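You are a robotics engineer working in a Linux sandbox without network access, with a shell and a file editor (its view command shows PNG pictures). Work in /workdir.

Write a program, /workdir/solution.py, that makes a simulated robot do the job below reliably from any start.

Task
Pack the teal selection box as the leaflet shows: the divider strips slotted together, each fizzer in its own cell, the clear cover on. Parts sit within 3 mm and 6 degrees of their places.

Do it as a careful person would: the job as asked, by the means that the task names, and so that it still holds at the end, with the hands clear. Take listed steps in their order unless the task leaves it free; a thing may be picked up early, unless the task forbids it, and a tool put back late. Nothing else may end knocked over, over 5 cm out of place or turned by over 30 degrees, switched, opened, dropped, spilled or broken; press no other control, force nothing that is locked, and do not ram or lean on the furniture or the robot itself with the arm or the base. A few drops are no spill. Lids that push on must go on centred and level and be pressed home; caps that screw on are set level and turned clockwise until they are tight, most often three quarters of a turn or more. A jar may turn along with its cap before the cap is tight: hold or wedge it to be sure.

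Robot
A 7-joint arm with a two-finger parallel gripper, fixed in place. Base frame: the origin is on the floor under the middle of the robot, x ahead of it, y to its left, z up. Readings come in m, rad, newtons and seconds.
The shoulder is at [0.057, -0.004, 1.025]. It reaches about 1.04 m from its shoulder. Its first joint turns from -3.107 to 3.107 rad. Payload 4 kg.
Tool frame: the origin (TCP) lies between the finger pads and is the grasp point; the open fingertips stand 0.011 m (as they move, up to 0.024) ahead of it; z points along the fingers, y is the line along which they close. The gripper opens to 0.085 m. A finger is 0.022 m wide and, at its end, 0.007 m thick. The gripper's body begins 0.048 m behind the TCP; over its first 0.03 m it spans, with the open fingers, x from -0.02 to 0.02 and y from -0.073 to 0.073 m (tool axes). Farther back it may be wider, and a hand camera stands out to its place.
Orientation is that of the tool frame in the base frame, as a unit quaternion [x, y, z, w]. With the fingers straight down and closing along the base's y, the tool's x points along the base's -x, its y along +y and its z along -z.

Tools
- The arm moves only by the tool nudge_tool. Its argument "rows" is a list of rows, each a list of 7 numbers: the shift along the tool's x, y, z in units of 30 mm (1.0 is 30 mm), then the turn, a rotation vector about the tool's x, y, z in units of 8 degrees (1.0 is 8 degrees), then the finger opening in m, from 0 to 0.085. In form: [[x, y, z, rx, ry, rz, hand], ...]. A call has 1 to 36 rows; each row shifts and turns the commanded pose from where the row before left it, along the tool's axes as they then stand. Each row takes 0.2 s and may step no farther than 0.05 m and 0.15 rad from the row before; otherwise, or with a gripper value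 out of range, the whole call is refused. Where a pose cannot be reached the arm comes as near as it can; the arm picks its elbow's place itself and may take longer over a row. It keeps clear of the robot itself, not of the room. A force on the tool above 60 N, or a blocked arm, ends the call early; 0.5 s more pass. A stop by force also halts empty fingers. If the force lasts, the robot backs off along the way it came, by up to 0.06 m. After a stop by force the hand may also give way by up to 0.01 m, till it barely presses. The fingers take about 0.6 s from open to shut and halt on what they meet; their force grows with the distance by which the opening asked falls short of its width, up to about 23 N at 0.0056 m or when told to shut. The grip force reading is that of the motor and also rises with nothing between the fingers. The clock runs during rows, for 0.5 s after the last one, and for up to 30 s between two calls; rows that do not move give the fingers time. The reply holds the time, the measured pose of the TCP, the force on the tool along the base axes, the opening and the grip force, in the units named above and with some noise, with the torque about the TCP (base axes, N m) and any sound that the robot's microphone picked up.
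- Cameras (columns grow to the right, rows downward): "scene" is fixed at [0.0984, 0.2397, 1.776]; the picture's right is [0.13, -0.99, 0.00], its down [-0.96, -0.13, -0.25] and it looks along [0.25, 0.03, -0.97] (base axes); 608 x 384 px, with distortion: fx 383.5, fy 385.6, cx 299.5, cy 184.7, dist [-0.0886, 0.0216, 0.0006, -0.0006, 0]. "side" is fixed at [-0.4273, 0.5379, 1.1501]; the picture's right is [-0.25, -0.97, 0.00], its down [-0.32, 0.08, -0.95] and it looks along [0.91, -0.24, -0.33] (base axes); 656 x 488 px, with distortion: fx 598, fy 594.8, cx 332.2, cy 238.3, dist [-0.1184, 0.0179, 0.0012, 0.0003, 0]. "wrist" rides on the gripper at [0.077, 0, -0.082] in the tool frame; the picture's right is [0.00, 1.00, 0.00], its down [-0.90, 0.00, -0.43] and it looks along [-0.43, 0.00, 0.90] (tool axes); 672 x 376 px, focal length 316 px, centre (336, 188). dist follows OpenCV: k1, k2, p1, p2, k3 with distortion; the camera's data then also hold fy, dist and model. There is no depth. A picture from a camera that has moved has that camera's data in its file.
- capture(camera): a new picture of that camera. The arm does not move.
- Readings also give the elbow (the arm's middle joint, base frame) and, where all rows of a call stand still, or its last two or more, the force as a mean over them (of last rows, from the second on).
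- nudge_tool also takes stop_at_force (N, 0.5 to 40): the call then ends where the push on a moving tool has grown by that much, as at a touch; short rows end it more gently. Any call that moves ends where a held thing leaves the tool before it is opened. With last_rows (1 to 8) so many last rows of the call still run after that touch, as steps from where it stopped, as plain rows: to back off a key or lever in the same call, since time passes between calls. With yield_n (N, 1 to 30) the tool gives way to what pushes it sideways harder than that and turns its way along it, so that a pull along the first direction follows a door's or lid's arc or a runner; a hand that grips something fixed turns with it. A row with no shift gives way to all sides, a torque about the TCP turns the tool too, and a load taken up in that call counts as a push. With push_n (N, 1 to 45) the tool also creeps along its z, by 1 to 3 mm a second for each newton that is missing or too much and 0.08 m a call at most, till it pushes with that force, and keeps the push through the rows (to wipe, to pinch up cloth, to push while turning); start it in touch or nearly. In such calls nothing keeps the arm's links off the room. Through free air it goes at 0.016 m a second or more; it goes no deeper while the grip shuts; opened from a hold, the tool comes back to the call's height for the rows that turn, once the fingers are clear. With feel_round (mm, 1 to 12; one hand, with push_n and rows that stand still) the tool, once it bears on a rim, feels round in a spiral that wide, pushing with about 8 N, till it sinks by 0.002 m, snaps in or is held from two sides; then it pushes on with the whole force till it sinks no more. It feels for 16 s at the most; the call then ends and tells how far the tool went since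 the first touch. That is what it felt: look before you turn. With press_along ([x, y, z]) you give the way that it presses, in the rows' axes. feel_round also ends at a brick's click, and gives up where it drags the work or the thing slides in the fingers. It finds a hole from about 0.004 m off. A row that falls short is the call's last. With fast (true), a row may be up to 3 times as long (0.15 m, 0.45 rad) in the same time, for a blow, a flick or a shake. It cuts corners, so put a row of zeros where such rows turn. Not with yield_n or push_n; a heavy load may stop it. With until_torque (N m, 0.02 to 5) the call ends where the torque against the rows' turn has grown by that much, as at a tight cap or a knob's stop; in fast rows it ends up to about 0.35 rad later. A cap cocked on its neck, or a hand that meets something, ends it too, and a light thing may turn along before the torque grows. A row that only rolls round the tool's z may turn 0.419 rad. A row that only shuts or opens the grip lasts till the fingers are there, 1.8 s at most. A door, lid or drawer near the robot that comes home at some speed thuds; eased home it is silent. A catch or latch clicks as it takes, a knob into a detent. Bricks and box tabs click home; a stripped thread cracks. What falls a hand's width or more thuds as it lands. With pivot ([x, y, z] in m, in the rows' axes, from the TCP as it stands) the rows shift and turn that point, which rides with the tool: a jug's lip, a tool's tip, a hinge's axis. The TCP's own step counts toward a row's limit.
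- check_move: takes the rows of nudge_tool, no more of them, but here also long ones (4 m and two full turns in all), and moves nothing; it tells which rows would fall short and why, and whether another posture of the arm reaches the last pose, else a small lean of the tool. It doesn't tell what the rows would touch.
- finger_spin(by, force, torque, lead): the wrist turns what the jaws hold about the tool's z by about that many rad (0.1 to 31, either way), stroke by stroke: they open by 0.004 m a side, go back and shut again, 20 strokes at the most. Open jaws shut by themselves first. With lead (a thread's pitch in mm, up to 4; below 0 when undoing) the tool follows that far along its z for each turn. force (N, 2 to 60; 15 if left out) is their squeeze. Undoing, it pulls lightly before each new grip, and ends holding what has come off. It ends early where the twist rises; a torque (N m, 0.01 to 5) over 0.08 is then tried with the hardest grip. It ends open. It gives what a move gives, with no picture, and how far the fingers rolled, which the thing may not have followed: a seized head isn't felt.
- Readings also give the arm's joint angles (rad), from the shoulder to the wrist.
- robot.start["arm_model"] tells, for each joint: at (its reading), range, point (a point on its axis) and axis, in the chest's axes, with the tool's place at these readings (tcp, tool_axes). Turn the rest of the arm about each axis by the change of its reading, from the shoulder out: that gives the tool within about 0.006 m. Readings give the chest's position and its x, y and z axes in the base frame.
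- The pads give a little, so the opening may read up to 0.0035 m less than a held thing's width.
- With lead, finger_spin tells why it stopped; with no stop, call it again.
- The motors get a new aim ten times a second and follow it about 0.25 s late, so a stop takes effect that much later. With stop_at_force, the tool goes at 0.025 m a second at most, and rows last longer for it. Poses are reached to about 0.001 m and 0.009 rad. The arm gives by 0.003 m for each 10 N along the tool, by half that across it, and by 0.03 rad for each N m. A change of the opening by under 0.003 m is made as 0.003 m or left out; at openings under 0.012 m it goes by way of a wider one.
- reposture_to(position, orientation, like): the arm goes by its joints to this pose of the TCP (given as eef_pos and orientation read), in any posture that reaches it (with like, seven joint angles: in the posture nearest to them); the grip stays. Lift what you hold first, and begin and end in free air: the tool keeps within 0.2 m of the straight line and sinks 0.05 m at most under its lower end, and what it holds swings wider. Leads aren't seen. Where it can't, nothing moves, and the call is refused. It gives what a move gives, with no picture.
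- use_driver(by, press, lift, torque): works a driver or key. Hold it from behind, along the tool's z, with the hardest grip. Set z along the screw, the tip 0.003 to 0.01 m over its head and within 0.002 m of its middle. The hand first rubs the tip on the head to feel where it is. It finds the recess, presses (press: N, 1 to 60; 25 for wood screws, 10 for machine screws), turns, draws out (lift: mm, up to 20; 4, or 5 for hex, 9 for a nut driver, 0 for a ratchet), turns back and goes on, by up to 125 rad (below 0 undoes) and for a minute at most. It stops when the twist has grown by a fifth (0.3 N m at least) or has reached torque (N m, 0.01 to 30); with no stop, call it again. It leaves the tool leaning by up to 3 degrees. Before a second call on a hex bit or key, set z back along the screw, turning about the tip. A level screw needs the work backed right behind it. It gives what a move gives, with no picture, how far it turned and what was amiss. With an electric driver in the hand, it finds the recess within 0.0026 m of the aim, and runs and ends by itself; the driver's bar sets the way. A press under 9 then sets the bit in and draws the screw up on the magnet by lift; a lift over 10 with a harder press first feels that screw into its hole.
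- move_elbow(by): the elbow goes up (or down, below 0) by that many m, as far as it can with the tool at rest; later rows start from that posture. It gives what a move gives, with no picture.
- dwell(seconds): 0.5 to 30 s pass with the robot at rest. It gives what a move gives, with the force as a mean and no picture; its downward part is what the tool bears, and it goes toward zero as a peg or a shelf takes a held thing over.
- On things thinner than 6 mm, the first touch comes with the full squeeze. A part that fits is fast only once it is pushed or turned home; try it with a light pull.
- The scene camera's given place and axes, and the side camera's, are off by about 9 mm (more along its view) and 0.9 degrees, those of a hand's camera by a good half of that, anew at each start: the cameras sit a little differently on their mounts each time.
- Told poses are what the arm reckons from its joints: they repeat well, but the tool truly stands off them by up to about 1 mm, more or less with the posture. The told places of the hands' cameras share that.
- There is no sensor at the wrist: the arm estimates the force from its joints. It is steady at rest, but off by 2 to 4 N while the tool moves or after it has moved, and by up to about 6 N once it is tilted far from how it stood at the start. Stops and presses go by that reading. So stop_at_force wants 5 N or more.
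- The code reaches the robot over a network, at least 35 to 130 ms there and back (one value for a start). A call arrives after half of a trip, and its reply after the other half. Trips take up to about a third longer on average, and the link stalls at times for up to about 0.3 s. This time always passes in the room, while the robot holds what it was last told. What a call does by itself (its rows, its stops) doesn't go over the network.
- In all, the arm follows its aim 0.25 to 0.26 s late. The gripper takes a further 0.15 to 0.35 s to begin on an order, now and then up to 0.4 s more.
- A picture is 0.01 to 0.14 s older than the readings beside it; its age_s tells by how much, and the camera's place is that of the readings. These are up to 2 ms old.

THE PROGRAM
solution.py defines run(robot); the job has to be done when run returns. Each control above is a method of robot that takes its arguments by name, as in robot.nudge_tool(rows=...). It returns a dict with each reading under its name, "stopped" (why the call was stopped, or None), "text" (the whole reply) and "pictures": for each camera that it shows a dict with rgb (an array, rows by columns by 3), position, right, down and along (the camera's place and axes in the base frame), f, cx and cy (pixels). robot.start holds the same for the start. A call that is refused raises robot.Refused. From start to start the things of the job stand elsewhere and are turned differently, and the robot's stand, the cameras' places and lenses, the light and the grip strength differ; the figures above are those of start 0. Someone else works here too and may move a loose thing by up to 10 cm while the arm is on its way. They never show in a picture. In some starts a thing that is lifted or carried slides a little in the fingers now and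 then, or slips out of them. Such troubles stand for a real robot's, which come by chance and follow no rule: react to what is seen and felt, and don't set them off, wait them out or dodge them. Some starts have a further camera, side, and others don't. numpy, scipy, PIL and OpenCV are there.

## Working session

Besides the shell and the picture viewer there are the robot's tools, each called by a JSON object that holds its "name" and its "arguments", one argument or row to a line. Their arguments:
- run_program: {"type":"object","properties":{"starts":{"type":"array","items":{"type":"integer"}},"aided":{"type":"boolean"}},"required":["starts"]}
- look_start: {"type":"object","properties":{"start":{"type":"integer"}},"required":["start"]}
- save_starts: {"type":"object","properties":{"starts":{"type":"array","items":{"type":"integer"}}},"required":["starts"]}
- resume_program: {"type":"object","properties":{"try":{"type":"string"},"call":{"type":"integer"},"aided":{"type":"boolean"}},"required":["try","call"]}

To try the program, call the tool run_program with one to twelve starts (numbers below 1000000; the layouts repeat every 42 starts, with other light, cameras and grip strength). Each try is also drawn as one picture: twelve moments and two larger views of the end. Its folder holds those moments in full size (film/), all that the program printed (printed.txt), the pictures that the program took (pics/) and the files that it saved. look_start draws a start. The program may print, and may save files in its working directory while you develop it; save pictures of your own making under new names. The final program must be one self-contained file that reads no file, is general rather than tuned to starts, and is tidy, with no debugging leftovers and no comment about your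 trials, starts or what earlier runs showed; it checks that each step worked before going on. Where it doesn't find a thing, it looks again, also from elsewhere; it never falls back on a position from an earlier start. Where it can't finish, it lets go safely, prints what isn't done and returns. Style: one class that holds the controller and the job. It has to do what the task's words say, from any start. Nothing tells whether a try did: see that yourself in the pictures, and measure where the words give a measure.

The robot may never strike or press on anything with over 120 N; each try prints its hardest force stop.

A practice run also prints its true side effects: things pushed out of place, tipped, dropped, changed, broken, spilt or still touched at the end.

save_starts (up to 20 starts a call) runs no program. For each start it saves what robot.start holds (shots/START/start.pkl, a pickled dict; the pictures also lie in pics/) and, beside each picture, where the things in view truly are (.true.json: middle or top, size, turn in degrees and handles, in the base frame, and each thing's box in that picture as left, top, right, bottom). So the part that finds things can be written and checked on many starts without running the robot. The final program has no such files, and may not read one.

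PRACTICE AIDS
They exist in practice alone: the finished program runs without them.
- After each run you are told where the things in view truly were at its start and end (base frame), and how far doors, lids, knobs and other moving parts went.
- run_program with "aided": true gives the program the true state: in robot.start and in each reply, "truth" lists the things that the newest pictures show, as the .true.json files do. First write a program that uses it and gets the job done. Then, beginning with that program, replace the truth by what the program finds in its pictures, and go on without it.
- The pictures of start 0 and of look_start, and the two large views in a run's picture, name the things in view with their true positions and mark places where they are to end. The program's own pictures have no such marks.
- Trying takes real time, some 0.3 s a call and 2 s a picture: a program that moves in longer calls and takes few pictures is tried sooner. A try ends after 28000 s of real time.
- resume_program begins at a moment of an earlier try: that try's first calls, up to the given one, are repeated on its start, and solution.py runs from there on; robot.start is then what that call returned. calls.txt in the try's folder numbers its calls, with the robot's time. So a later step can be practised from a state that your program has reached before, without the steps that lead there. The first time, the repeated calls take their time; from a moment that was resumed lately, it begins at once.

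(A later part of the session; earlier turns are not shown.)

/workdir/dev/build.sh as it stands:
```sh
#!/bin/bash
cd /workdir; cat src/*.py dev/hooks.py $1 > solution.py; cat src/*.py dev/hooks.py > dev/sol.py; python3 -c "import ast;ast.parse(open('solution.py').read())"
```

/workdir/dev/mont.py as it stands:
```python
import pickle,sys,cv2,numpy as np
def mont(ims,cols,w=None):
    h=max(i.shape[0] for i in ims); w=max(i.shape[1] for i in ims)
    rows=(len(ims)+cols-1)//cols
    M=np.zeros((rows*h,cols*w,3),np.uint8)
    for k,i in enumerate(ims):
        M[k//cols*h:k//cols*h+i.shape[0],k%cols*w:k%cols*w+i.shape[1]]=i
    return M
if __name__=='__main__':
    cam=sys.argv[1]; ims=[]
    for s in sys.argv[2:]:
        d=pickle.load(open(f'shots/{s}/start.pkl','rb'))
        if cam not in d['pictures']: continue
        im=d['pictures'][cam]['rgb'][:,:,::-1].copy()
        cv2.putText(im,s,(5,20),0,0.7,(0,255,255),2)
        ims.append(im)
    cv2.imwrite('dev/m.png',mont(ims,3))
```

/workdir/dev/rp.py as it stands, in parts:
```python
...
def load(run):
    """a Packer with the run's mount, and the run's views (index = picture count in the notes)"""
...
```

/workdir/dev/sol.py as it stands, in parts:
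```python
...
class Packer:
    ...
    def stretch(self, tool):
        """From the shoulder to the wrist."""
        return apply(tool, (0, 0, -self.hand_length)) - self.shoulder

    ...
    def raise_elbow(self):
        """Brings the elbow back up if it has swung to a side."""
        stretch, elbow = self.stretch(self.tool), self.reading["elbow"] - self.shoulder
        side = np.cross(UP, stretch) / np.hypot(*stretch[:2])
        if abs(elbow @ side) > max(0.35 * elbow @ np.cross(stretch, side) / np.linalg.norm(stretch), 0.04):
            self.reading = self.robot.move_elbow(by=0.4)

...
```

```bash
cd /workdir; cat src/g_fizz.py
```

```text
    # ------------------------------------------------------------------ seeing the fizzers

    def tint(self, fizzer, rgb):
        """How far colours are from a fizzer's, which may be paler or deeper by the light."""
        seen = chroma(rgb) - self.white
        depth = np.clip(seen @ fizzer.colour / (fizzer.colour @ fizzer.colour), 0.78, 1.6)
        off = np.linalg.norm(seen - depth[..., None] * fizzer.colour, axis=-1) / (0.6 + 0.4 * depth)
        return off + 0.2 * ramp(rgb.max(-1), 55, 25)

    def seek_fizzer(self, fizzer, view, frame, reach):
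        """Seeks the outline where rays from the middle last cross the edges of the fizzer's hull."""
        rings = fizzer.points.reshape(4, -1, 3)
        starts, ends = np.vstack([*rings, *rings[:-1]]), np.vstack([*np.roll(rings, 1, 1), *rings[1:]])
        angles = np.arange(72) * 5 * DEG + 0.01
        rays = np.c_[np.cos(angles), np.sin(angles)].astype(np.float32)
        across = rays[:, ::-1] * np.float32([1, -1])
        centre = self.project(view, frame[:3, 3])
        a, b = ((self.project(view, apply(frame, p)) - centre).T.astype(np.float32) for p in (starts, ends))
        share = across @ a / (across @ (a - b) + 1e-9)
        outermost = np.where((share >= 0) & (share <= 1), rays @ a + share * (rays @ (b - a)), -1).argmax(1)
        tangents = (ends - starts)[outermost]
        points = starts[outermost] + share[np.arange(len(rays)), outermost, None] * tangents
        *found, visible = self.edges(view, frame, (points, tangents, points),
                                     lambda rgb: (contrast(rgb), 0.5 + 0.5 * ramp(self.tint(fizzer, rgb), 0.35, 0.1)), reach)
        if self.over_box(frame[:3, 3]):
            inside = inverse(self.box) @ frame
            points, eye = apply(inside, points), apply(inverse(self.box), self.eye(view)[:3, 3])
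            at_rim = points + (eye - points) * (RIM - MM - points[:, 2:]) / (eye[2] - points[:, 2:])
            cell = (np.floor(inside[:2, 3] / PITCH) + 0.5) * PITCH
            visible &= (points[:, 2] > RIM) | np.all(np.abs(at_rim[:, :2] - cell) < PITCH / 2 - 0.002, axis=1)
        return *found, visible

    def mask_strips(self, view):
        """Hides the dividers' bright top edges, which would outshine the outline of a fizzer in a cell."""
        for strip in self.strips:
            self.blank(view, apply(self.box @ strip.place, strip.points[1::2]), 2)
        return view

    def spot_fizzer(self, fizzer, view, middle, half):
        """Places where a patch of a fizzer's colour and size stands out, best first, after their scores.

        The sheen of the table has the square's colour, so the square also has to show an edge all round."""
        rgb, free, places = self.plan_view(view, middle, half, 0.024, 0.002)
        rgb = cv2.GaussianBlur(rgb, (0, 0), 0.8)
        like = ramp(self.tint(fizzer, rgb), 0.13, 0.05) * free
        radius = np.hypot(*np.mgrid[-17:18, -17:18]) * 0.002
        disc, ring = (part / part.sum() for part in (radius < 0.016, (radius > 0.026) & (radius < 0.034)))
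        if fizzer.shape == "square":
            score = cv2.filter2D(like, -1, disc - 0.3 * ring) * enclosure(rgb) ** 3
        else:
            score = cv2.filter2D(like, -1, disc - 1.5 * ring)
        peaks = (score == cv2.dilate(score, np.ones((17, 17)))) & (score > 0.25)
        spots = sorted(zip(score[peaks], places[peaks]), key=lambda spot: -spot[0])
        return [(value, place) for value, place in spots if self.back_gap(place[None] - UP * 0.02) > 0.004]

    def fizzer_guesses(self, fizzer, point):
        """Poses in which a fizzer may rest at a point: upright, on its head, tilted, or on a side."""
        period = 2 * np.pi / len(fizzer.turns)
        yaws = np.arange(0, period - 1e-6, period / np.ceil(period / (30.1 * DEG)))
        tilts = [(0, 0, 0), (np.pi, 0, 0), (0.35, 0, 0), (-0.35, 0, 0), (0, 0.35, 0), (0, -0.35, 0)]
        rolls = {"heart": (0, 125, -125), "egg": (90, -90)}.get(fizzer.shape, (fizzer.closing / DEG + 90,))
        return ([pose(*point) @ turn(tilt) @ pose(yaw=yaw) for yaw in yaws for tilt in tilts]
                + [pose(*point, yaw) @ turn([-np.pi / 2, 0, 0]) @ pose(yaw=roll * DEG)
                   for yaw in np.arange(12) * 30 * DEG for roll in rolls])

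    def measure_fizzer(self, fizzer, views, point):
        """The best of all resting poses near a point, and the share of its outline that is seen."""
        matrix = np.diag([0.01, 0.01, 0.1])
        vector = matrix @ point
        for view in views:
            eye = self.eye(view)[:3, 3]
            for _, spot in [spot for spot in self.spot_fizzer(fizzer, view, point, 0.06) if np.linalg.norm(spot[1] - point) < 0.03][:1]:
                off_ray = np.eye(3) - np.outer(spot - eye, spot - eye) / np.sum((spot - eye) ** 2)
                matrix, vector = matrix + off_ray, vector + off_ray @ eye
        freedom = (0.004, 0.004, 0.004, 0.1, 0.1, 0.2)
        fits = [self.refit(fizzer, views, guess, freedom, (11, 7, 5))
                for guess in self.fizzer_guesses(fizzer, np.linalg.solve(matrix, vector))]
        fits.sort(key=lambda fit: -fit[1])
        fits = [self.refit(fizzer, views, frame, freedom, (7, 5, 4, 4)) for frame, _ in fits[:10]]
        fits += [self.refit(fizzer, views, frame @ turn([0, np.pi, 0]), freedom, (7, 5, 4, 4)) for frame, _ in fits[:3]]
        fits = [self.settle(fizzer, views, *fit) for fit in fits]

        def merit(fit):
            foot = apply(fit[0], fizzer.points)[:, 2].min() - TABLE
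            rests = (FLOOR,) if self.over_box(fit[0][:3, 3]) else (0, BOARD)
            return fit[1] + 0.03 * fit[0][2, 2] - 0.06 * ramp(np.abs(foot - np.array(rests)).min(), 0.001, 0.003)

        self.note("fits", [(round(tilt_of(f[0]) / DEG), f[1], merit(f)) for f in sorted(fits, key=merit)[::-1][:7]])
        return max(fits, key=merit)

    def settle(self, fizzer, views, frame, share):
        """Fits a pose again with the fizzer's axis upright or level, if it is nearly so."""
        off = wrap(tilt_of(frame), np.pi / 2)
        if abs(off) > 9 * DEG:
            return frame, share
        axes = pose(yaw=np.arctan2(frame[1, 2], frame[0, 2]))
        roll = 0.1 if abs(frame[2, 2]) < 0.5 else 0
        start = nudged(frame, np.r_[0, 0, 0, -off * axes[:3, 1]])
        return self.refit(fizzer, views, start, (0.002, 0.002, 0.001, roll, 0, 0.05), (5, 4, 3), axes)

    def over_box(self, point):
        return np.all(np.abs(apply(inverse(self.box), point)[:2]) < TRAY)

    def survey_fizzers(self, point, distance=0.34):
        """Notes where the loose fizzers show in a picture over a point."""
        view, = self.view_round(point, distance, [(0, 0.3)])
        self.note_fizzers(view, point, distance)
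        return view

    def note_fizzers(self, view, point, half):
        for fizzer in self.fizzers:
            if not fizzer.packed:
                spots = [spot for score, spot in self.spot_fizzer(fizzer, view, point, half) if score > 0.5]
                if spots and (fizzer.spot is None or min(np.linalg.norm(np.array(spots) - fizzer.spot, axis=1)) > 0.02):
                    fizzer.spot = spots[0]

    def fizzer_leads(self, fizzer):
        """Places to look for a fizzer: where it was last, then what shows in pictures along the table."""
        if fizzer.spot is not None:
            yield np.r_[fizzer.spot[:2], TABLE + 0.024]
        for across, back in ((-0.27, -0.02), (-0.08, -0.06), (-0.4, -0.06), (-0.2, 0.04), (0.2, -0.04)):
            point = self.box[:3, 3] + across * self.leaflet[:3, 0] + back * self.leaflet[:3, 1]
            spots = self.spot_fizzer(fizzer, self.survey_fizzers(point), point, 0.34)
            self.note("leads", spots[:3])
            yield from (spot for _, spot in spots[:2])

    def find_fizzer(self, fizzer):
        self.opening = WIDE
        for point in self.fizzer_leads(fizzer):
            top, = self.view_round(point, 0.19, [(0, 0.35)])
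            spots = self.spot_fizzer(fizzer, top, point, 0.13)
            if not spots:
                continue
            point = max(spots, key=lambda spot: spot[0] - 5 * np.linalg.norm(spot[1] - point))[1]
            self.note_fizzers(top, point, 0.13)
            views = [top] + self.view_round(point, 0.17, [(-70, -0.15), (70, -0.15)])
            frame, share = self.measure_fizzer(fizzer, [self.mask_strips(view) for view in views], point)
            self.note("T:fizzer", fizzer, frame, share)
            if share > 0.62:
                fizzer.frame, fizzer.spot = frame, frame[:3, 3]
                return
        raise RuntimeError("the " + fizzer.name + " was not found")

    # ------------------------------------------------------------------ packing the fizzers

    def fizzer_grasps(self, fizzer):
        """Ways to take a fizzer where it rests: cost, tool pose, width, and whether it keeps its turn in the grip."""
        frame, rings = fizzer.frame, fizzer.points.reshape(4, -1, 3)
        surface = np.vstack([*np.linspace(rings[0], rings[1], 12), *rings[2:], rings[0] * (0.4, 0.4, 1), rings[3] * (0.4, 0.4, 1)])
        if abs(frame[2, 2]) > 0.65:
            base = frame if frame[2, 2] > 0 else frame @ turn([0, np.pi, 0])
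            headings = {round(fizzer.closing / DEG + 360 / len(fizzer.turns) * k + flip) % 360
                        for k in range(len(fizzer.turns)) for flip in (90, 270)}
            stands = [(base, heading, True) for heading in headings]
            stands += [(pose(*frame[:3, 3]), heading, False) for heading in range(0, 360, 30)]
            depths = ((-0.0045, 0), (-0.007, 1.5), (-0.009, 3))
        else:
            stands = [(pose(*frame[:3, 3], np.arctan2(frame[1, 2], frame[0, 2])), heading, False) for heading in (0, 90, 180, 270)]
            depths = ((0.004, 0), (0.001, 0.5), (-0.004, 2), (-0.008, 3), (-0.01, 4))
        for base, heading, snug in stands:
            for lean in np.arange(-20, 56, 5) * DEG:
                tool = base @ hand_pose((0, 0, 0), heading * DEG, lean)
                x, y, z = apply(inverse(tool) @ frame, surface).T
                for depth, cost in depths:
                    grasp = tool @ pose(y=(y.max() + y.min()) / 2, z=depth - finger_reach(np.ptp(y)))
                    on_pads = np.r_[0, y[(np.abs(x) < 0.011) & (z < depth - MM)]]
                    yield (cost + abs(lean) + self.strain(grasp) + 12 * ramp(np.ptp(y) - np.ptp(on_pads), MM, 0.004),
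                           grasp, np.ptp(y), snug and frame[2, 2] > 0)

    def tilt_left(self, held, lean):
        """A cost for how a held fizzer would stand when let go at this lean of the hand."""
        tilt = tilt_of(hand_pose((0, 0, 0), 0, lean) @ held)
        return 2 * tilt + 6 * ramp(tilt, 25 * DEG, 45 * DEG) + 6 * ramp(tilt, 115 * DEG, 135 * DEG)

    def plan_grasp(self, fizzer):
        """The best grasp, for the pick as for what has to follow: pose, width, opening, and whether it suits the cell."""
        best = (np.inf,)
        for cost, grasp, width, snug in sorted(self.fizzer_grasps(fizzer), key=lambda option: option[0]):
            if cost > best[0]:
                break
            held = inverse(grasp) @ fizzer.frame
            direct = snug and held[2, 2] < -np.cos(32 * DEG)
            if direct:
                cost += self.best_place(fizzer, held)[0] + 4 * np.arccos(min(-held[2, 2], 1))
            else:
                cost += 8 + min(self.tilt_left(held, lean) for lean in SET_DOWN_LEANS)
            for room, tight in ((0.013, 0), (0.007, 0.7)):
                if cost + tight < best[0]:
                    total = cost + tight + self.crowding(grasp, width + room, fizzer)
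                    best = min(best, (total, grasp, width, width + room, direct), key=lambda option: option[0])
        self.note("grasp", best[0], best[1], inverse(best[1]) @ fizzer.frame, best[2:])
        if best[0] > HOPELESS / 2:
            raise RuntimeError("the " + fizzer.name + " is out of the fingers' reach")
        return best[1:]

    def bare_spots(self):
        """Places near the box where the red table top is bare, after the room around them."""
        point = self.box[:3, 3] - 0.08 * self.leaflet[:3, 0] - 0.07 * self.leaflet[:3, 1]
        rgb, free, places = self.plan_view(self.survey_fizzers(point), point, 0.2, 0, 0.003)
        bare = (chroma(cv2.GaussianBlur(rgb, (0, 0), 1))[..., 0] - self.white[0] > 0.5) & (free > 0.5)
        for fizzer in self.fizzers:
            if fizzer.spot is not None:
                bare &= np.linalg.norm(places[..., :2] - fizzer.spot[:2], axis=2) > 0.025
        room = cv2.distanceTransform(np.pad(bare, 1).astype(np.uint8), cv2.DIST_L2, 5)[1:-1:4, 1:-1:4] * 0.003
        roomy = np.argsort(-room, axis=None)[:30]
        return list(zip(room.ravel()[roomy], places[::4, ::4].reshape(-1, 3)[roomy]))

    def set_down(self, spots):
        """Puts the held fizzer on the table, turned as nearly upright as the hand can."""
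        fizzer, options = self.part, []
        opening = self.reading["grip_width"] + 0.016
        for heading, lean in grid(np.arange(12) * 30 * DEG, SET_DOWN_LEANS):
            tool = hand_pose((0, 0, 0), heading, lean)
            low = min(apply(tool @ self.held, fizzer.points)[:, 2].min(),
                      apply(tool, corners(hand_blocks(opening)))[:, 2].min() - BOARD - MM)
            for room, spot in spots:
                goal = shifted(tool, spot - (tool @ self.held)[:3, 3] * (1, 1, 0) - UP * low)
                options.append((self.tilt_left(self.held, lean) + self.strain(goal) + 6 * ramp(room, 0.05, 0.02)
                                + self.crowding(goal, opening, fizzer), goal))
        cost, goal = min(options, key=lambda option: option[0])
        self.note("set down", cost, goal, goal @ self.held, tilt_of(goal @ self.held) / DEG)
        self.put_down(goal, opening)

    def slide_fizzer(self, fizzer, grasp, width):
        """Slides a fizzer that stands in its cell to its place, held lightly by its top."""
        if self.descend(fizzer, grasp):
            self.grip(width - 0.002)
            goal = self.box @ self.best_place(fizzer, self.held)[1] @ inverse(self.held)
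            goal[2, 3] = self.aimed[2, 3]
            self.move(goal, goal, step=0.003, stop_at_force=10)
            fizzer.frame = self.tool @ self.held
        else:
            fizzer.misses.append(grasp)
        self.release(width + 0.007)

    def place_fizzer(self, width):
        """Lowers the held fizzer into its cell as far as the fingers can go, and lets go."""
        self.held = self.held @ pose(yaw=self.part.twist)
        seat = self.bring([0.047])
        if seat is not None:
            tips = apply(seat, corners(hand_blocks(width)))[:, 2].min()
            goal = shifted(seat, UP * max(TABLE + RIM + 0.0007 - tips, 0))
            self.move(shifted(goal, UP * 0.03), shifted(goal, UP * 0.028), step=0.008)
            self.move(goal, goal, step=0.004, stop_at_force=7)
            self.note("placed", inverse(seat) @ self.tool, inverse(goal) @ self.tool)
            if self.holding():
                self.release(width + 0.007)

    def move_fizzer(self, fizzer):
        """Takes a measured fizzer to its place, or a step nearer to standing free."""
        grasp, width, opening, direct = self.plan_grasp(fizzer)
        held = inverse(grasp) @ fizzer.frame
        spots = None if direct else self.bare_spots()
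        self.opening = opening
        self.travel(grasp @ pose(z=-0.05))
        view = self.mask_strips(self.look())
        frame, share = self.refit(fizzer, [view], fizzer.frame, (0.001, 0.001, 0, 0, 0, 0.02), (5, 4, 3), pose())
        self.note("T:before grasp", fizzer, frame, share, inverse(fizzer.frame) @ frame)
        if share < 0.5:
            return
        fizzer.frame, grasp = frame, frame @ inverse(held)
        if direct and self.in_cell(fizzer) and tilt_of(frame) < DEG and frame[2, 3] < TABLE + FLOOR + TALL / 2 + 0.004:
            self.slide_fizzer(fizzer, grasp, width)
        elif self.take(fizzer, grasp, width):
            if direct:
                self.place_fizzer(width)
            else:
                self.set_down(spots)

    def in_cell(self, fizzer):
        """Whether a fizzer was last known to be in or over its own cell."""
        return (fizzer.frame is not None
                and np.all(np.abs(apply(inverse(self.box @ fizzer.place), fizzer.frame[:3, 3])[:2]) < PITCH / 2))

    def view_cell(self, fizzer):
        """A picture from over a fizzer's cell, wherever the box is now."""
        self.opening = WIDE
        for _ in range(3):
            self.travel(self.aim((self.box @ fizzer.place)[:3, 3], 0.165, heading_of(self.tool), 0.35))
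            view = self.look()
            if self.watch_box(view):
                return self.mask_strips(view)
            self.find_box()
        raise RuntimeError("the box could not be seen from above")

    def check_fizzer(self, fizzer):
        """Measures a fizzer in its cell; false if it doesn't stand there."""
        view = self.view_cell(fizzer)
        place = self.box @ fizzer.place
        starts = [place] + [shifted(place, (spot - place[:3, 3]) * (1, 1, 0)) @ pose(yaw=yaw)
                            for _, spot in self.spot_fizzer(fizzer, view, place[:3, 3], 0.06)[:1] for yaw in (0, 0.3, -0.3)]
        frame, share = max((self.refit(fizzer, [view], start, (0.003, 0.003, 0, 0, 0, 0.1), (8, 5, 4, 3)) for start in starts),
                           key=lambda fit: fit[1])
        self.note("check", fizzer.name, share)
        fizzer.frame, fizzer.spot = frame, frame[:3, 3]
        return share > 0.85

    def pack_fizzer(self, fizzer):
        """Works on a fizzer until it is seen well within 3 mm and 6 degrees of its place; true if it had to be moved."""
        for attempt in range(10):
            allowed = 0.85 if fizzer.packed or attempt > 3 else 0.7
            if not (self.in_cell(fizzer) and self.check_fizzer(fizzer)):
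                self.find_fizzer(fizzer)
            length, angle = self.misplacement(fizzer)
            fizzer.packed = length < allowed * 0.003 and angle < allowed * 6 * DEG
            if fizzer.packed:
                return attempt > 0
            self.move_fizzer(fizzer)
            fizzer.spot = fizzer.frame[:3, 3]
        raise RuntimeError("the " + fizzer.name + " could not be put in its place")

    def fill_cells(self):
        """Goes over all the fizzers until none needs moving."""
        for _ in range(4):
            if not any([self.pack_fizzer(fizzer) for fizzer in self.fizzers]):
                return
        raise RuntimeError("the fizzers did not stay in their places")
```

```bash
cd /workdir; cat src/h_cover.py src/z_run.py dev/hooks.py dev/x_drop.py dev/x_drop1.py dev/rp.py dev/t16.py dev/v.py dev/ed.py
```

```text
    # ------------------------------------------------------------------ the cover

    def ribbon_cue(self, rgb):
        tint = chroma(rgb) - self.white
        return rgb @ (0.3, -1.3, 1), ramp(tint[..., 0], 0.25, 0.45) * ramp(tint[..., 1], 0.06, 0.16)

    def seek_cover(self, cover, view, frame, reach):
        """Seeks the ribbon, and the faint haze that the clear walls lay over what is behind them."""
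        eye = apply(inverse(frame), self.eye(view)[:3, 3])
        lines = [((x * RIBBON, y * 0.016, COVER_HEIGHT), (x * RIBBON, y * (COVER[1] - 0.003), COVER_HEIGHT), (x, 0, 0), 14)
                 for x, y in grid((1, -1), (1, -1))]
        ends = box_sides((RIBBON + 0.002, COVER[1] + 0.0008), 0, COVER_HEIGHT, eye, (1,))
        found = [self.edges(view, frame, outline, cue, reach) for outline, cue in
                 ((segments(lines), self.ribbon_cue), (ends, self.ribbon_cue), (box_sides(COVER, 0, COVER_HEIGHT, eye), haze_cue))]
        return [np.concatenate(column) for column in zip(*found)]

    def spot_cover(self, view, middle, half, height):
        rgb, free, places = self.plan_view(view, middle, half, height + COVER_HEIGHT + 0.004, 0.002)
        patches = [(0, 0, RIBBON, 0.055, 0.6), (0, 0, 0.02, 0.008, 0.4)]
        patches += [(x, y, 0.006, 0.016, -0.25) for x, y in grid((0.017, -0.017), (0.04, -0.04))]
        score, frame = self.match(self.ribbon_cue(rgb)[1] * free, places, patches, np.arange(0, 180, 3) * DEG)
        return score, shifted(frame, -UP * (COVER_HEIGHT + 0.004))

    def find_cover(self):
        self.opening = WIDE
        points = [self.box[:3, 3] + across * self.leaflet[:3, 0] for across in (0.3, 0.15, 0.42, 0, -0.25)]
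        for point in points if self.cover.frame is None else [self.cover.frame[:3, 3]] + points:
            view, = self.view_round(point, 0.36, [(0, 0.3)])
            score, frame = self.spot_cover(view, point, 0.3, BOARD)
            self.note("cover spot", score, frame)
            if score < 0.45:
                continue
            point = frame[:3, 3] + UP * COVER_HEIGHT
            views = self.view_round(point, 0.22, [(0, 0.35), (-80, 0.1), (80, 0.1)])
            fits = [self.refit(self.cover, views, self.spot_cover(views[0], point, 0.1, height)[1],
                               (0.005, 0.005, 0.005, 0.05, 0.05, 0.05), (16, 10, 6, 4, 3)) for height in (BOARD, 0.02, 0.036)]
            frame, share = max(fits, key=lambda fit: fit[1])
            self.note("T:cover", self.cover, frame, share)
            if share > 0.5:
                self.cover.frame = frame
                return
        raise RuntimeError("the cover was not found")

    def pick_cover(self):
        """Takes the cover by its bow, leaning enough for the camera to see its near end."""
        cover = self.cover
        grasps = [spin @ hand_pose((0, 0, COVER_HEIGHT + 0.003 + 0.011 * np.sin(lean)), 0, lean) @ pose(z=-finger_reach(BOW))
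                  for spin in cover.turns for lean in np.arange(15, 46, 5) * DEG]
        grasp = min(grasps, key=lambda grasp: self.strain(cover.frame @ grasp) + self.best_place(cover, inverse(grasp))[0]
                    + 2 * np.arccos(-grasp[2, 2]))
        self.opening = BOW + 0.016
        self.travel(cover.frame @ grasp @ pose(z=-0.05))
        frame, share = self.refit(cover, [self.look()], cover.frame, (0.002, 0.002, 0, 0, 0, 0.02), (6, 4, 3))
        self.note("T:before grasp", cover, frame, share, inverse(cover.frame) @ frame)
        if share < 0.45:
            return False
        cover.frame = frame
        return self.take(cover, frame @ grasp, BOW)

    def seat_cover(self):
        for swing in (0.0008, 0.0016, 0.0025):
            seat = self.bring((0.065, 0.032))
            if seat is None:
                return
            self.move(shifted(seat, UP * 0.024))
            if self.ease_in(seat, swing, 12) < 0.003 or not self.holding():
                break
        self.release(BOW + 0.016)

    def check_cover(self):
        seat = self.box @ self.cover.place
        views = self.view_round(seat[:3, 3] + UP * COVER_HEIGHT, 0.22, [(-60, 0), (60, 0)])
        frame, share = self.refit(self.cover, views, self.box @ self.cover.place,
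                                  (0.003, 0.003, 0.003, 0.03, 0.03, 0.02), (8, 5, 4, 3))
        self.note("check", share)
        if share < 0.5:
            return False
        self.cover.frame = frame
        length, angle = self.misplacement(self.cover)
        return length < 0.0028 and angle < 1.5 * DEG

    def put_cover_on(self):
        """Seats the cover. One that has come down askew is put back, so that the fizzers can be checked again."""
        home = None
        for _ in range(6):
            self.find_cover()
            fallen = self.over_box(self.cover.frame[:3, 3]) and home is not None
            if not fallen:
                home = self.cover.frame
            if not self.pick_cover():
                continue
            if fallen:
                self.put_down(min((home @ spin @ inverse(self.held) for spin in self.cover.turns), key=self.strain), BOW + 0.016)
                if not self.over_box(self.cover.frame[:3, 3]):
                    self.fill_cells()
                continue
            self.seat_cover()
            self.cover.packed = self.check_cover()
            if self.cover.packed:
                return
        raise RuntimeError("the cover could not be seated")

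    # ------------------------------------------------------------------ the job

    def let_go(self):
        """Puts whatever is still held back where it was taken, and takes the hand away."""
        if self.holding():
            self.travel(shifted(self.part.frame @ inverse(self.held), UP * 0.025))
            self.move(shifted(self.tool, -UP * 0.03), step=0.004, stop_at_force=7)
            self.release(self.reading["grip_width"] + 0.012)
        self.move(shifted(self.tool, UP * max(TABLE + 0.22 - self.tool[2, 3], 0)))

    def run(self):
        try:
            self.take_stock()
            self.fit_dividers()
            self.fill_cells()
            self.put_cover_on()
            print("The box is packed.")
        except (RuntimeError, self.robot.Refused) as trouble:
            left = [part.name for part in (*self.strips, *self.fizzers, self.cover) if not part.packed]
            print(f"Stopped because {trouble}. Not in place: {', '.join(left)}.")
        self.let_go()


def run(robot):
    Packer(robot).run()


# ---- development hooks
import pickle as _pk, time as _tm
def _fmt(a):
    if isinstance(a, np.ndarray) and a.shape == (4, 4):
        return "<%.1f %.1f %.1f | %.2f %.2f %.2f>" % (*(a[:3, 3] * 1e3), *(rotvec(a) / DEG))
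    if isinstance(a, (np.ndarray, list, tuple)):
        return "[" + " ".join(_fmt(x) for x in a) + "]"
    if isinstance(a, (float, np.floating)):
        return "%.4f" % a if 0 < abs(a) < 0.1 else "%.2f" % a
    return str(a)
class _Rec:
    def __init__(s, robot):
        s._r = robot; s.start = robot.start; s.Refused = robot.Refused; s.log = []; s.n = 0; s.pics = 0
    def __getattr__(s, name):
        def call(**kw):
            out = getattr(s._r, name)(**kw); s.n += 1
            keep = dict(out); keep["pictures"] = {c: {k: v for k, v in p.items() if k != "rgb"} for c, p in out["pictures"].items()}
            s.pics += bool(keep["pictures"])
            s.log.append((name, kw, keep))
            if out.get("stopped"): _note(None, "STOP", out["stopped"])
            if "sound" in out["text"] or "hear" in out["text"]: _note(None, "SOUND", [l for l in out["text"].split("\n") if "sound" in l or "hear" in l])
            return out
        return call
_LOG = []; _REC = [None]
def _note(self, *a):
    r = _REC[0]
    if isinstance(a[0], str) and a[0].startswith("T:"):
        part, frame = a[1], a[2]; a = (a[0][2:], part.name) + a[2:]
        key = {"middle": "short", "left": "short", "right": "short"}.get(part.name.split()[0], part.name.split()[0])
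        tr = next((o["truth"] for n, k, o in r.log[::-1] if n == "capture" and o.get("truth")), None) if r else None
        tr = [t for t in (tr["things"] if isinstance(tr, dict) else tr or []) if key in t["name"] and "board" not in t["name"]]
        if tr:
            lo, hi = part.points.min(0), part.points.max(0) + (UP * 0.0178 if key == "cover" else 0)
            c = apply(frame, (lo + hi) / 2); t = min(tr, key=lambda t: np.linalg.norm(t["centre"] - c))
            a += ("| true-est", np.round((t["centre"] - c) * 1e3, 1), "yaw %.1f" % (wrap(t["yaw"] * DEG - yaw_of(frame), 2 * np.pi / len(part.turns)) / DEG), "tilt %s/%.1f" % (t["tilt"], tilt_of(frame) / DEG))
    _LOG.append("%d/%d " % (r.n, r.pics) + " ".join(_fmt(x) for x in a) if r else " ".join(_fmt(x) for x in a))
    if not r: print(_LOG[-1])
Packer.note = _note
def run(robot):
    rec = _REC[0] = _Rec(robot); t0 = _tm.time(); p = Packer(rec)
    try:
        _main(p)
    finally:
        open("notes.txt", "w").write("\n".join(_LOG) + "\n")
        _pk.dump(dict(log=rec.log, mount=p.mount, start={k: v for k, v in robot.start.items() if k != "pictures"}), open("log.pkl", "wb"))
        print("real %.0f s, cpu %.0f s, %d pictures" % (_tm.time() - t0, _tm.process_time(), rec.pics))
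def _main(p):
    p.run()

# dev only: lets one strip fall early in its carry
_rng = [None]
def _install_drop(p, which=None):
    rng = np.random.default_rng(int(abs(p.robot.start["eef_pos"][0]) * 1e4 + abs(p.robot.start["eef_pos"][1]) * 1e7))
    k, row = int(rng.integers(4)), int(rng.integers(3, 9))
    rec = p.robot; real = rec.__getattr__("nudge_tool"); state = dict(calls=0, done=False)
    def nudge(**kw):
        if p.part is p.strips[k] and not state["done"]:
            state["calls"] += 1
            if state["calls"] == 2:
                state["done"] = True
                rows = [list(r) for r in kw["rows"]][:row + 3]
                for r in rows[min(row, len(rows) - 1):]: r[6] = 0.02
                real(rows=rows)
                out = dict(real(rows=[[0] * 7] * 2)); out["stopped"] = "emulated slip"
                p.note("EMULATED", k, row)
                return out
        return real(**kw)
    rec.nudge_tool = nudge
    return k
def _main(p):
    k = _install_drop(p)
    p.take_stock(); p.find_rack()
    for strip in p.strips[:k + 1]:
        p.pick_strip(strip); home = strip.frame; p.insert_strip()
        if strip is not p.strips[k]: strip.packed = p.check_strip(strip)
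    p.note("STATE", p.box, p.leaflet, home, strip.frame, p.cover.frame)
    p.opening = WIDE
    point = np.r_[(strip.frame[:2, 3] + home[:2, 3]) / 2, TABLE + 0.015]
    p.view_round(point, 0.33, [(0, 0.3)])
    t = [t for t in p.robot.log[-1][2]["truth"]["things"] if "strip" in t["name"] and "board" not in t["name"]] if isinstance(p.robot.log[-1][2]["truth"], dict) else [t for t in p.robot.log[-1][2]["truth"] if "strip" in t["name"] and "board" not in t["name"]]
    others = [apply(s.frame, (0, 0, -0.011)) for s in p.strips if s is not strip]
    t = max(t, key=lambda t: min(np.linalg.norm(o - t["centre"]) + abs(len(t["name"]) - 18 - (strip.length == SHORT)) * -1 for o in others))
    p.note("LIES", t["name"], np.array(t["centre"]) * 1e3, t["yaw"], t["tilt"])
    p.view_round(np.array(t["centre"]), 0.22, [(0, 0.35), (-70, -0.1), (70, -0.1)])
import sys,pickle,glob,json,time; sys.path.insert(0,'/workdir/dev')
import sol
from sol import *
from mont import mont
from types import SimpleNamespace as NS
np.set_printoptions(precision=3,suppress=True,linewidth=200)
F=sol._fmt
def load(run):
    """a Packer with the run's mount, and the run's views (index = picture count in the notes)"""
    d=glob.glob('/workdir/runs/%s_*'%run if '_' not in run else '/workdir/runs/'+run.replace('_','_start'))[0]; L=pickle.load(open(d+'/log.pkl','rb'))
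    fs=[f for f in sorted(glob.glob(d+'/pics/*.png')) if '/000_' not in f]
    p=Packer(NS(start=L['start'])); p.mount=L['mount']; V=[None]; rd=L['start']
    for name,kw,out in L['log']:
        if 'eef_pos' in out: rd=out
        for c,pic in out['pictures'].items():
            pic=dict(pic); pic['rgb']=cv2.imread(fs[len(V)-1])[:,:,::-1]
            v=p.view_of(pic); v.truth=out.get('truth'); v.reading=rd; v.file=fs[len(V)-1]
            if c=='wrist':
                v.tool=v.told@inverse(CAMERA); v.opening=rd['grip_width']; p.mask_fingers(v)
            V.append(v)
    p.L=L
    return p,V
def show(v,crop=None,sc=1,pts=(),gain=1):
    im=cv2.resize((v.rgb[:,:,::-1]*gain).clip(0,255).astype(np.uint8),None,fx=sc,fy=sc,interpolation=cv2.INTER_CUBIC)
    for P,col in pts:
        for x in np.reshape(P,(-1,2)):
            if np.all(np.abs(x)<5000): cv2.circle(im,tuple(int(k) for k in np.round(((x+.5)*sc-.5)*8)),8,col,-1,cv2.LINE_AA,3)
    if crop is not None:
        c=[int(k*sc) for k in crop]; im=np.pad(im,((400,400),(400,400),(0,0)))[c[1]+400:c[3]+400,c[0]+400:c[2]+400]
    return np.ascontiguousarray(im)
def save(ims,cols): cv2.imwrite('/workdir/dev/m.png',mont(ims,cols))
def load7():
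    L=pickle.load(open('/workdir/runs/007_start0/log.pkl','rb'))
    p=Packer(NS(start=pickle.load(open('/workdir/shots/0/start.pkl','rb')))); p.mount=np.load('/workdir/dev/q0.npy')[:6]; V=[]
    for e in L:
        v=p.view_of(e['pic']); v.tool=v.told@inverse(CAMERA); v.opening=e['read']['grip_width']; v.truth=e['truth']; v.tag=e['tag']; p.mask_fingers(v); V.append(v)
    return p,V
def tags(run):
    d='/workdir/runs/'+run.replace('_','_start'); out={}
    for l in open(d+'/notes.txt'):
        w=l.split()
        if len(w)>2 and w[1]=='TAG': out.setdefault(w[2],[]).append(int(w[0].split('/')[1]))
    return out
def recal(p,views,box):
    p.mount=np.zeros(6)
    frames=[p.fit([v],box,p.seek_box,(0.01,0.01,0.005,0,0,0.05),(20,10,5))[0] for v in views]
    for reach in (5,4,3,3):
        found=[p.seek_box(v,f,reach) for v,f in zip(views,frames)]
        def errors(q):
            frame=pose(q[6],q[7],TABLE,q[8])
            return np.concatenate([((p.project(v,apply(frame,pt),q[:6])-px)*n).sum(1)[ok&seen] for v,(pt,px,n,ok,seen) in zip(views,found)])
        q=least_squares(errors,np.r_[p.mount,box[:2,3],yaw_of(box)],x_scale=0.01,loss="soft_l1",f_scale=0.5).x
        p.mount,box=q[:6],pose(q[6],q[7],TABLE,q[8]); frames=[box]*len(views)
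    p.box=box
def things(v):
    t=v.truth or []
    return {x['name'].replace(' fizzer',''):x for x in (t['things'] if isinstance(t,dict) else t)}
def data(run):
    import os
    p,V=load(run); G=tags(run); d='/workdir/runs/'+run.replace('_','_start')
    l=[l for l in open(d+'/notes.txt') if ' stock ' in l][0].replace('<',' ').replace('>',' ').replace('|',' ').split()
    x=[float(k) for k in l[2:]]; p.leaflet=pose(x[6]*MM,x[7]*MM,TABLE,x[11]*DEG); p.box=pose(x[0]*MM,x[1]*MM,TABLE,x[5]*DEG)
    if run.startswith('011'):
        if os.path.exists(d+'/cal.pkl'): p.mount,p.box=pickle.load(open(d+'/cal.pkl','rb'))
        else: recal(p,V[3:G['survey'][0]],p.box); pickle.dump((p.mount,p.box),open(d+'/cal.pkl','wb'))
    return p,V,G
RUNS=['011_%d'%s for s in (8,9,22,25,10,4)]
from rp import *
import re
def state(run):
    p,V=load(run)
    L=open('/workdir/runs/%s/notes.txt'%run.replace('_','_start')).read().split('\n')
    l=[x for x in L if 'calibration' in x][-1]; x=[float(k) for k in re.findall(r'<([^>]*)>',l)[0].replace('|','').split()]
    p.box=pose(x[0]*MM,x[1]*MM,TABLE,x[5]*DEG); p.find_leaflet(V[2]); return p,V,L
if __name__=='__main__':
  ims=[]
  for run,name,idx in (('014_67','square',(79,80,81)),('014_67','square',(84,85,86)),('012_25','square',(107,108,109)),('014_43','egg',(64,65,66))):
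    p,V,L=state(run); z=[f for f in p.fizzers if f.shape==name][0]; W=[V[i] for i in idx]; tr=things(W[0])[name]; c=np.array(tr['centre'])
    fr,sh=p.measure_fizzer(z,W,c+UP*.005)
    print('   share %.2f'%sh,(fr[:3,3]-c)/MM,'tilt %.1f'%(tilt_of(fr)/DEG),tr['tilt'])
    for v in W:
        x=p.project(v,fr[:3,3]).astype(int); pts,px,n,ok,seen=p.seek_fizzer(z,v,fr,3)
        ims.append(show(v,(x[0]-56,x[1]-56,x[0]+56,x[1]+56),3,[(p.project(v,apply(fr,pts))[seen],(255,255,0)),(px[ok&seen],(0,255,0))],1.3)[:330,:330])
  save(ims,3)
"""v.py run i j k... : show the run's pictures by their count in the notes"""
from rp import *
p,V=load(sys.argv[1]); ims=[]
for i in sys.argv[2:]:
    im=show(V[int(i)]); cv2.putText(im,i,(5,20),0,.7,(0,255,255),2); ims.append(im[:376,:672] if im.shape[0]>=376 and im.shape[1]>=672 else cv2.resize(im,(672,376)))
save(ims,2)
def sub(fn,pairs):
    fn='/workdir/src/'+fn; s=open(fn).read()
    for p in pairs:
        if len(p)==2:
            assert s.count(p[0])==1,(fn,p[0],s.count(p[0])); s=s.replace(*p)
        else:
            a=s.index(p[0]); b=len(s) if p[1] is None else s.index(p[1],a); s=s[:a]+p[2]+s[b:]
    open(fn,'w').write(s)
```

```bash
cd /workdir; cat runs/021_start1006/notes.txt | cut -c1-300; tail -20 runs/021_start1006/printed.txt; ls runs/021_start1006 runs/021_start1006/pics
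```

```text
5/1 short <-34.2 27.5 7.4 | 4.55 -1.55 -19.27> [3.06 -0.80 1.62 0.98 0.91 1.72 -0.13]
11/3 short <-1.9 199.3 -0.4 | 0.06 0.20 0.38> [3.06 -1.14 1.55 1.12 1.24 1.57 -0.27]
14/4 short <0.6 56.8 -112.0 | 0.10 11.66 0.37> [3.06 -1.11 1.61 1.13 1.19 1.53 -0.26]
20/6 short <15.1 234.1 -15.9 | -7.49 -3.16 -1.80> [3.06 -1.05 1.56 1.53 1.23 1.69 -2.11]
25/7 short <2.2 -8.4 -4.2 | -3.78 -0.70 10.88> [3.06 -1.30 1.67 0.96 0.97 1.52 1.21]
28/8 short <-46.2 -8.5 21.2 | -1.94 19.33 11.43> [3.06 -1.30 1.68 0.96 0.97 1.52 1.21]
29/9 calibration [2.36 -0.0387 -1.30] [0.14 0.0454 0.10] [1.00 1.00 1.00 0.89 0.89 1.00 1.00] 0.15 <589.4 351.0 740.0 | 0.00 0.00 145.68>
32/10 label 0.85 0.00
35/11 rack 0.67 <750.3 117.5 769.5 | 0.00 0.00 -47.85>
35/11 cover spot cover <809.5 171.5 747.5 | 0.00 0.00 132.00> 0.90 | true-est [-0.50 -2.50 0.00] yaw 1.0 tilt 0/0.0
37/11 short <-0.8 2.2 -6.9 | 0.62 0.72 -4.97> [3.06 -1.37 1.65 0.48 1.50 1.67 -1.14]
38/12 strip long strip <751.2 116.2 769.5 | -0.00 -0.00 -47.25> 0.99 <1.5 -0.3 -0.0 | 0.00 -0.00 0.60> | true-est [-0.20 -0.20 -0.50] yaw 0.3 tilt 0/0.0
40/13 strip long strip <751.2 116.1 769.5 | -0.00 -0.00 -47.26> 0.96 <0.1 -0.1 -0.0 | 0.00 -0.00 -0.00> | true-est [-0.20 -0.10 -0.50] yaw 0.3 tilt 0/0.0
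42/13 at grasp <-0.0 0.6 -0.5 | 0.19 0.04 0.23>
43/13 gripped long strip <750.9 116.0 769.8 | 0.12 0.00 -47.21> 0.0026 0.0030 30.60 <-31.8 0.0 10.4 | 179.62 -0.35 7.91> | true-est [0.10 -0.10 -0.80] yaw 0.2 tilt 0/0.1
46/13 short <171.5 70.8 15.6 | -1.05 0.06 8.46> [3.06 -1.34 1.68 0.83 1.42 1.64 -1.49]
48/13 short <163.9 68.0 15.4 | -0.62 -0.08 8.59> [3.06 -1.34 1.68 0.86 1.41 1.63 -1.52]
50/13 short <157.9 66.7 14.7 | -0.62 -0.08 8.59> [3.06 -1.34 1.68 0.87 1.41 1.63 -1.54]
real 99 s, cpu 3 s, 13 pictures
Traceback (most recent call last):
  File "solution.py", line 1420, in run
    _main(p)
    ~~~~~^^^
  File "solution.py", line 1452, in _main
    p.pick_strip(strip); home = strip.frame; p.insert_strip()
                                             ~~~~~~~~~~~~~~^^
  File "solution.py", line 892, in insert_strip
    seat = self.bring((0.07, 0.03))
  File "solution.py", line 794, in bring
    if not self.carry(goal, self.move if level else self.travel):
           ~~~~~~~~~~^^^^^^^^^^^^^^^^^^^^^^^^^^^^^^^^^^^^^^^^^^^
  File "solution.py", line 752, in carry
    raise RuntimeError("the arm could not carry the " + self.part.name)
RuntimeError: the arm could not carry the long strip
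runs/021_start1006:
calls.txt
film
film.png
log.pkl
notes.txt
pics
printed.txt
solution.py

runs/021_start1006/pics:
000_scene.json
000_scene.png
000_side.json
000_side.png
000_wrist.json
000_wrist.png
001_scene.json
001_scene.png
007_wrist.json
007_wrist.png
011_wrist.json
011_wrist.png
015_wrist.json
015_wrist.png
018_wrist.json
018_wrist.png
022_wrist.json
022_wrist.png
025_wrist.json
025_wrist.png
032_wrist.json
032_wrist.png
035_wrist.json
035_wrist.png
038_wrist.json
038_wrist.png
043_wrist.json
043_wrist.png
047_wrist.json
047_wrist.png
049_wrist.json
049_wrist.png
```

```bash
cd /workdir/dev; cat > j1.py <<'E'
from rp import *
import os
rows=[]
for d in sorted(glob.glob('/workdir/shots/*'),key=lambda d:int(os.path.basename(d))):
    s=pickle.load(open(d+'/start.pkl','rb'))
    rows.append((int(os.path.basename(d)),s['joint angles'],s['elbow'],s['eef_pos']))
for n,j,e,t in rows: print(n,n%42,np.round(j,2),np.round(e,2)) if n<46 or abs(j[0])>1.5 or j[1]<0 else None
p,V=load('021_1006')
print(p.L['start']['joint angles'],p.L['start']['elbow'],p.L['start']['eef_pos'], p.L['start']['arm_model'])
for name,kw,out in p.L['log'][:12]:
    if 'joint angles' in out: print(name,np.round(out['joint angles'],2),np.round(out['elbow'],2),np.round(out['eef_pos'],2))
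E
python3 j1.py
```

```text
0 0 [-0.66  0.41 -1.1   1.55  0.37  1.4   2.68] [ 0.18 -0.11  1.41]
1 1 [ 0.8   0.43 -0.12  1.52  0.05  1.19  2.21] [0.19 0.12 1.41]
2 2 [ 1.32  0.39 -0.02  1.44  0.01  1.31  1.8 ] [0.11 0.15 1.41]
3 3 [ 0.91  0.3  -0.03  1.6   0.01  1.24  2.2 ] [0.14 0.1  1.43]
4 4 [-0.48  0.43 -1.11  1.56  0.39  1.39  2.47] [ 0.21 -0.09  1.41]
5 5 [-0.18  0.37 -0.78  1.66  0.27  1.23  2.48] [ 0.2  -0.03  1.42]
6 6 [ 1.68  0.41 -0.01  1.52  0.    1.21  1.45] [0.05 0.17 1.41]
7 7 [-0.12  0.53 -0.78  1.19  0.36  1.56  2.55] [ 0.27 -0.03  1.39]
8 8 [ 1.37  0.39 -0.08  1.58  0.03  1.18  1.69] [0.1  0.15 1.41]
9 9 [-0.69  0.44 -1.12  1.6   0.4   1.36  2.67] [ 0.19 -0.12  1.41]
10 10 [-0.49  0.55 -0.96  1.49  0.45  1.34  2.64] [ 0.24 -0.11  1.39]
11 11 [-0.08  0.31 -0.76  1.5   0.21  1.41  2.44] [ 0.18 -0.02  1.43]
12 12 [ 1.34  0.34 -0.01  1.61  0.    1.19  1.79] [0.1  0.14 1.42]
13 13 [-0.55  0.45 -1.24  1.45  0.43  1.54  2.47] [ 0.21 -0.1   1.41]
14 14 [ 1.67  0.41 -0.01  1.51  0.01  1.23  1.46] [0.05 0.17 1.41]
15 15 [ 0.47  0.5   0.82  1.57 -0.38  1.24 -2.72] [0.25 0.09 1.39]
16 16 [-0.48  0.6  -0.91  1.37  0.47  1.39  2.72] [ 0.26 -0.12  1.37]
17 17 [ 0.68  0.3  -0.13  1.68  0.04  1.16  2.31] [0.16 0.07 1.43]
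18 18 [ 1.23  0.32 -0.11  1.43  0.04  1.39  1.8 ] [0.11 0.12 1.42]
19 19 [ 1.35  0.35 -0.06  1.51  0.02  1.28  1.73] [0.1  0.14 1.42]
20 20 [ 1.35  0.34 -0.01  1.55  0.    1.26  1.78] [0.1  0.13 1.42]
21 21 [ 1.66  0.42 -0.14  1.46  0.06  1.27  1.34] [0.05 0.17 1.41]
22 22 [ 0.64  0.45 -0.05  1.25  0.02  1.44  2.45] [0.21 0.11 1.4 ]
23 23 [ 0.75  0.43 -0.13  1.42  0.06  1.29  2.26] [0.19 0.12 1.41]
24 24 [ 0.55  0.49 -0.17  1.4   0.08  1.27  2.42] [0.23 0.1  1.4 ]
25 25 [ 0.56  0.46 -0.2   1.47  0.09  1.22  2.37] [0.22 0.1  1.4 ]
26 26 [ 0.84  0.27 -0.04  1.51  0.01  1.36  2.26] [0.14 0.08 1.43]
27 27 [ 1.22  0.32 -0.02  1.51  0.    1.31  1.9 ] [0.11 0.12 1.42]
28 28 [ 1.5   0.14 -0.01  1.61  0.    1.4   1.63] [0.07 0.06 1.44]
29 29 [ 1.42  0.32 -0.    1.58  0.    1.25  1.72] [0.08 0.13 1.42]
30 30 [ 1.06  0.3  -0.    1.7   0.    1.14  2.08] [0.13 0.11 1.43]
31 31 [ 1.63  0.41 -0.02  1.53  0.01  1.2   1.49] [0.06 0.17 1.41]
32 32 [ 0.99  0.27 -0.02  1.44  0.    1.43  2.13] [0.13 0.09 1.43]
33 33 [1.31 0.31 0.   1.37 0.   1.46 1.84] [0.1  0.12 1.42]
34 34 [ 1.27  0.32 -0.01  1.5   0.    1.32  1.86] [0.11 0.13 1.42]
35 35 [ 0.79  0.32 -0.07  1.62  0.02  1.2   2.28] [0.16 0.09 1.42]
36 36 [ 1.12  0.31 -0.02  1.52  0.    1.32  2.  ] [0.12 0.11 1.43]
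37 37 [-0.46  0.43 -1.1   1.58  0.39  1.37  2.46] [ 0.21 -0.08  1.41]
38 38 [ 1.67  0.35 -0.02  1.63  0.    1.16  1.45] [0.05 0.14 1.42]
39 39 [ 0.65  0.29 -0.13  1.61  0.04  1.24  2.36] [0.16 0.07 1.43]
40 40 [ 0.56  0.46 -0.16  1.26  0.07  1.42  2.43] [0.22 0.09 1.4 ]
41 41 [-0.71  0.8  -1.41  1.49  0.79  1.52  2.45] [ 0.28 -0.2   1.32]
42 0 [-0.41  0.44 -1.08  1.61  0.39  1.34  2.43] [ 0.21 -0.08  1.41]
43 1 [ 0.69  0.45 -0.02  1.25  0.01  1.44  2.44] [0.21 0.11 1.4 ]
44 2 [ 0.48  0.47 -0.23  1.32  0.1   1.36  2.43] [0.23 0.08 1.4 ]
1004 38 [ 1.65  0.31 -0.02  1.61  0.01  1.22  1.47] [0.06 0.13 1.43]
1006 40 [ 2.29 -0.8   1.42  1.63  0.79  1.64  2.27] [ 0.27 -0.22  1.32]
1017 9 [ 1.52  0.39 -0.05  1.52  0.02  1.24  1.58] [0.07 0.16 1.42]
1020 12 [ 1.68  0.41 -0.02  1.47  0.    1.26  1.44] [0.05 0.17 1.41]
1022 14 [ 1.64  0.18 -0.14  1.56  0.02  1.41  1.37] [0.06 0.07 1.44]
1026 18 [ 1.55  0.37 -0.04  1.44  0.01  1.34  1.56] [0.07 0.15 1.42]
1038 30 [ 1.63  0.39 -0.08  1.45  0.03  1.3   1.42] [0.06 0.16 1.41]
1046 38 [ 1.59  0.47  0.01  1.39 -0.    1.28  1.56] [0.06 0.19 1.4 ]
1052 2 [ 1.52  0.37 -0.04  1.47  0.02  1.3   1.58] [0.07 0.15 1.42]
1057 7 [1.53 0.27 0.   1.6  0.   1.26 1.61] [0.07 0.11 1.43]
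1068 18 [ 1.55  0.2  -0.29  1.6   0.06  1.35  1.3 ] [0.07 0.08 1.44]
[2.293, -0.805, 1.417, 1.634, 0.794, 1.635, 2.267] [0.2659, -0.2171, 1.3212] [0.4633, 0.0271, 1.0372] {'at': [2.29354, -0.8046, 1.41738, 1.63328, 0.79482, 1.6359, 2.26683], 'range': [[-3.05433, 3.05433], [-2.19911, 2.19911], [-3.05433, 3.05433], [0.03491, 2.53073], [-3.05433, 3.05433], [-2.04204, 2.04204], [-3.05433, 3.05433]], 'point': [[0.06, 0.0, -0.1284], [0.064, 0.0036, 0.0], [0.1691, -0.1059, 0.1459], [0.2657, -0.217, 0.2963], [0.3955, -0.0548, 0.3147], [0.4632, 0.0264, 0.3218], [0.4632, 0.0267, 0.1543]], 'axis': [[0.0, 0.0, 1.0], [-0.7499, -0.6615, 0.0], [-0.4767, 0.5404, -0.6934], [-0.5679, 0.4127, 0.7121], [-0.6399, -0.7656, -0.0666], [-0.7673, 0.6413, -0.0001], [-0.0011, -0.0012, 1.0]], 'slides': [False, False, False, False, False, False, False], 'tcp': [0.4634, 0.0269, 0.0123], 'tool_axes': [[-1.0, 0.0003, -0.0011], [0.0003, 1.0, 0.0012], [0.0011, 0.0012, -1.0]]}
move_elbow [ 2.53 -0.31  2.3   1.63  0.24  1.31  2.88] [ 0.17 -0.06  1.43] [0.46 0.03 1.04]
nudge_tool [ 2.93 -0.52  2.28  1.18  0.27  1.56  1.2 ] [ 0.27 -0.03  1.39] [0.52 0.18 1.1 ]
move_elbow [ 2.98 -0.49  2.4   1.18  0.2   1.55  1.26] [ 0.25 -0.01  1.4 ] [0.52 0.18 1.1 ]
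nudge_tool [ 3.06 -0.8   1.62  0.98  0.91  1.72 -0.13] [ 0.36 -0.01  1.32] [0.55 0.29 1.14]
move_elbow [ 3.06 -0.8   1.62  0.98  0.91  1.72 -0.13] [ 0.36 -0.01  1.32] [0.55 0.29 1.14]
nudge_tool [ 3.03 -1.09  1.76  0.93  1.08  1.51 -0.  ] [ 0.43 -0.03  1.22] [0.68 0.24 0.97]
move_elbow [ 3.06 -1.    1.99  0.93  0.87  1.42  0.07] [ 0.41 -0.02  1.25] [0.68 0.24 0.97]
nudge_tool [ 3.06 -1.14  1.56  1.12  1.24  1.57 -0.27] [ 0.44 -0.02  1.21] [0.62 0.3  0.97]
```

```bash
cd /workdir/dev; cat > x_flip.py <<'E'
def _main(p):
    def show(tag): print(tag, np.round(p.reading["joint angles"],2), np.round(p.reading["elbow"],2), np.round(p.reading["eef_pos"],3), p.reading["time_s"], p.reading["stopped"] if "stopped" in p.reading else None)
    show("start")
    bearing=np.arctan2(*p.stretch(p.tool)[1::-1])
    j=p.reading["joint angles"]
    for like in ([bearing,0.4,0,j[3],0,1.3,j[6]],):
        try:
            p.reading=p.robot.reposture_to(position=list(p.reading["eef_pos"]),orientation=list(p.reading["orientation"]),like=[float(x) for x in like])
            print(p.reading["text"]); show("after")
        except p.robot.Refused as e: print("refused",e)
    p.aimed=p.tool
    p.raise_elbow(); show("raised")
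E
./build.sh dev/x_flip.py; python3 v.py 021_1003 14 15 16 17; tail -8 ../runs/021_start1003/notes.txt | cut -c1-400
```

```text
29/13 strip long strip <689.0 171.8 769.5 | -0.00 -0.00 -45.81> 0.94 <0.2 -0.3 0.0 | 0.00 0.00 -0.05> | true-est [0.00 0.20 -0.50] yaw -0.2 tilt 0/0.0
31/13 at grasp <0.1 0.0 0.2 | -0.21 0.09 0.24>
32/13 gripped long strip <688.6 171.8 770.0 | 0.35 0.00 -45.30> 0.0023 0.0030 34.10 <-33.1 0.0 11.5 | -179.79 0.38 -0.14> | true-est [0.30 0.20 -1.00] yaw -0.7 tilt 0/0.3
36/13 EMULATED 0 6
36/13 short <64.2 20.4 0.4 | 0.32 -0.13 0.03> [0.67 1.00 0.37 0.92 -0.33 1.27 -1.15]
37/13 LOST long strip <620.1 327.1 847.3 | -166.09 69.10 -0.00>
37/13 STATE <565.9 410.4 740.0 | -0.00 -0.00 -44.90> <651.1 438.7 740.0 | 0.00 0.00 -43.16> <689.0 171.8 769.5 | -0.00 -0.00 -45.81> <596.7 350.6 835.9 | 0.35 0.00 -44.94> <745.3 226.0 747.5 | 0.00 0.00 135.00>
39/14 LIES long divider strip [618.00 308.00 783.00] -45.00 16
```

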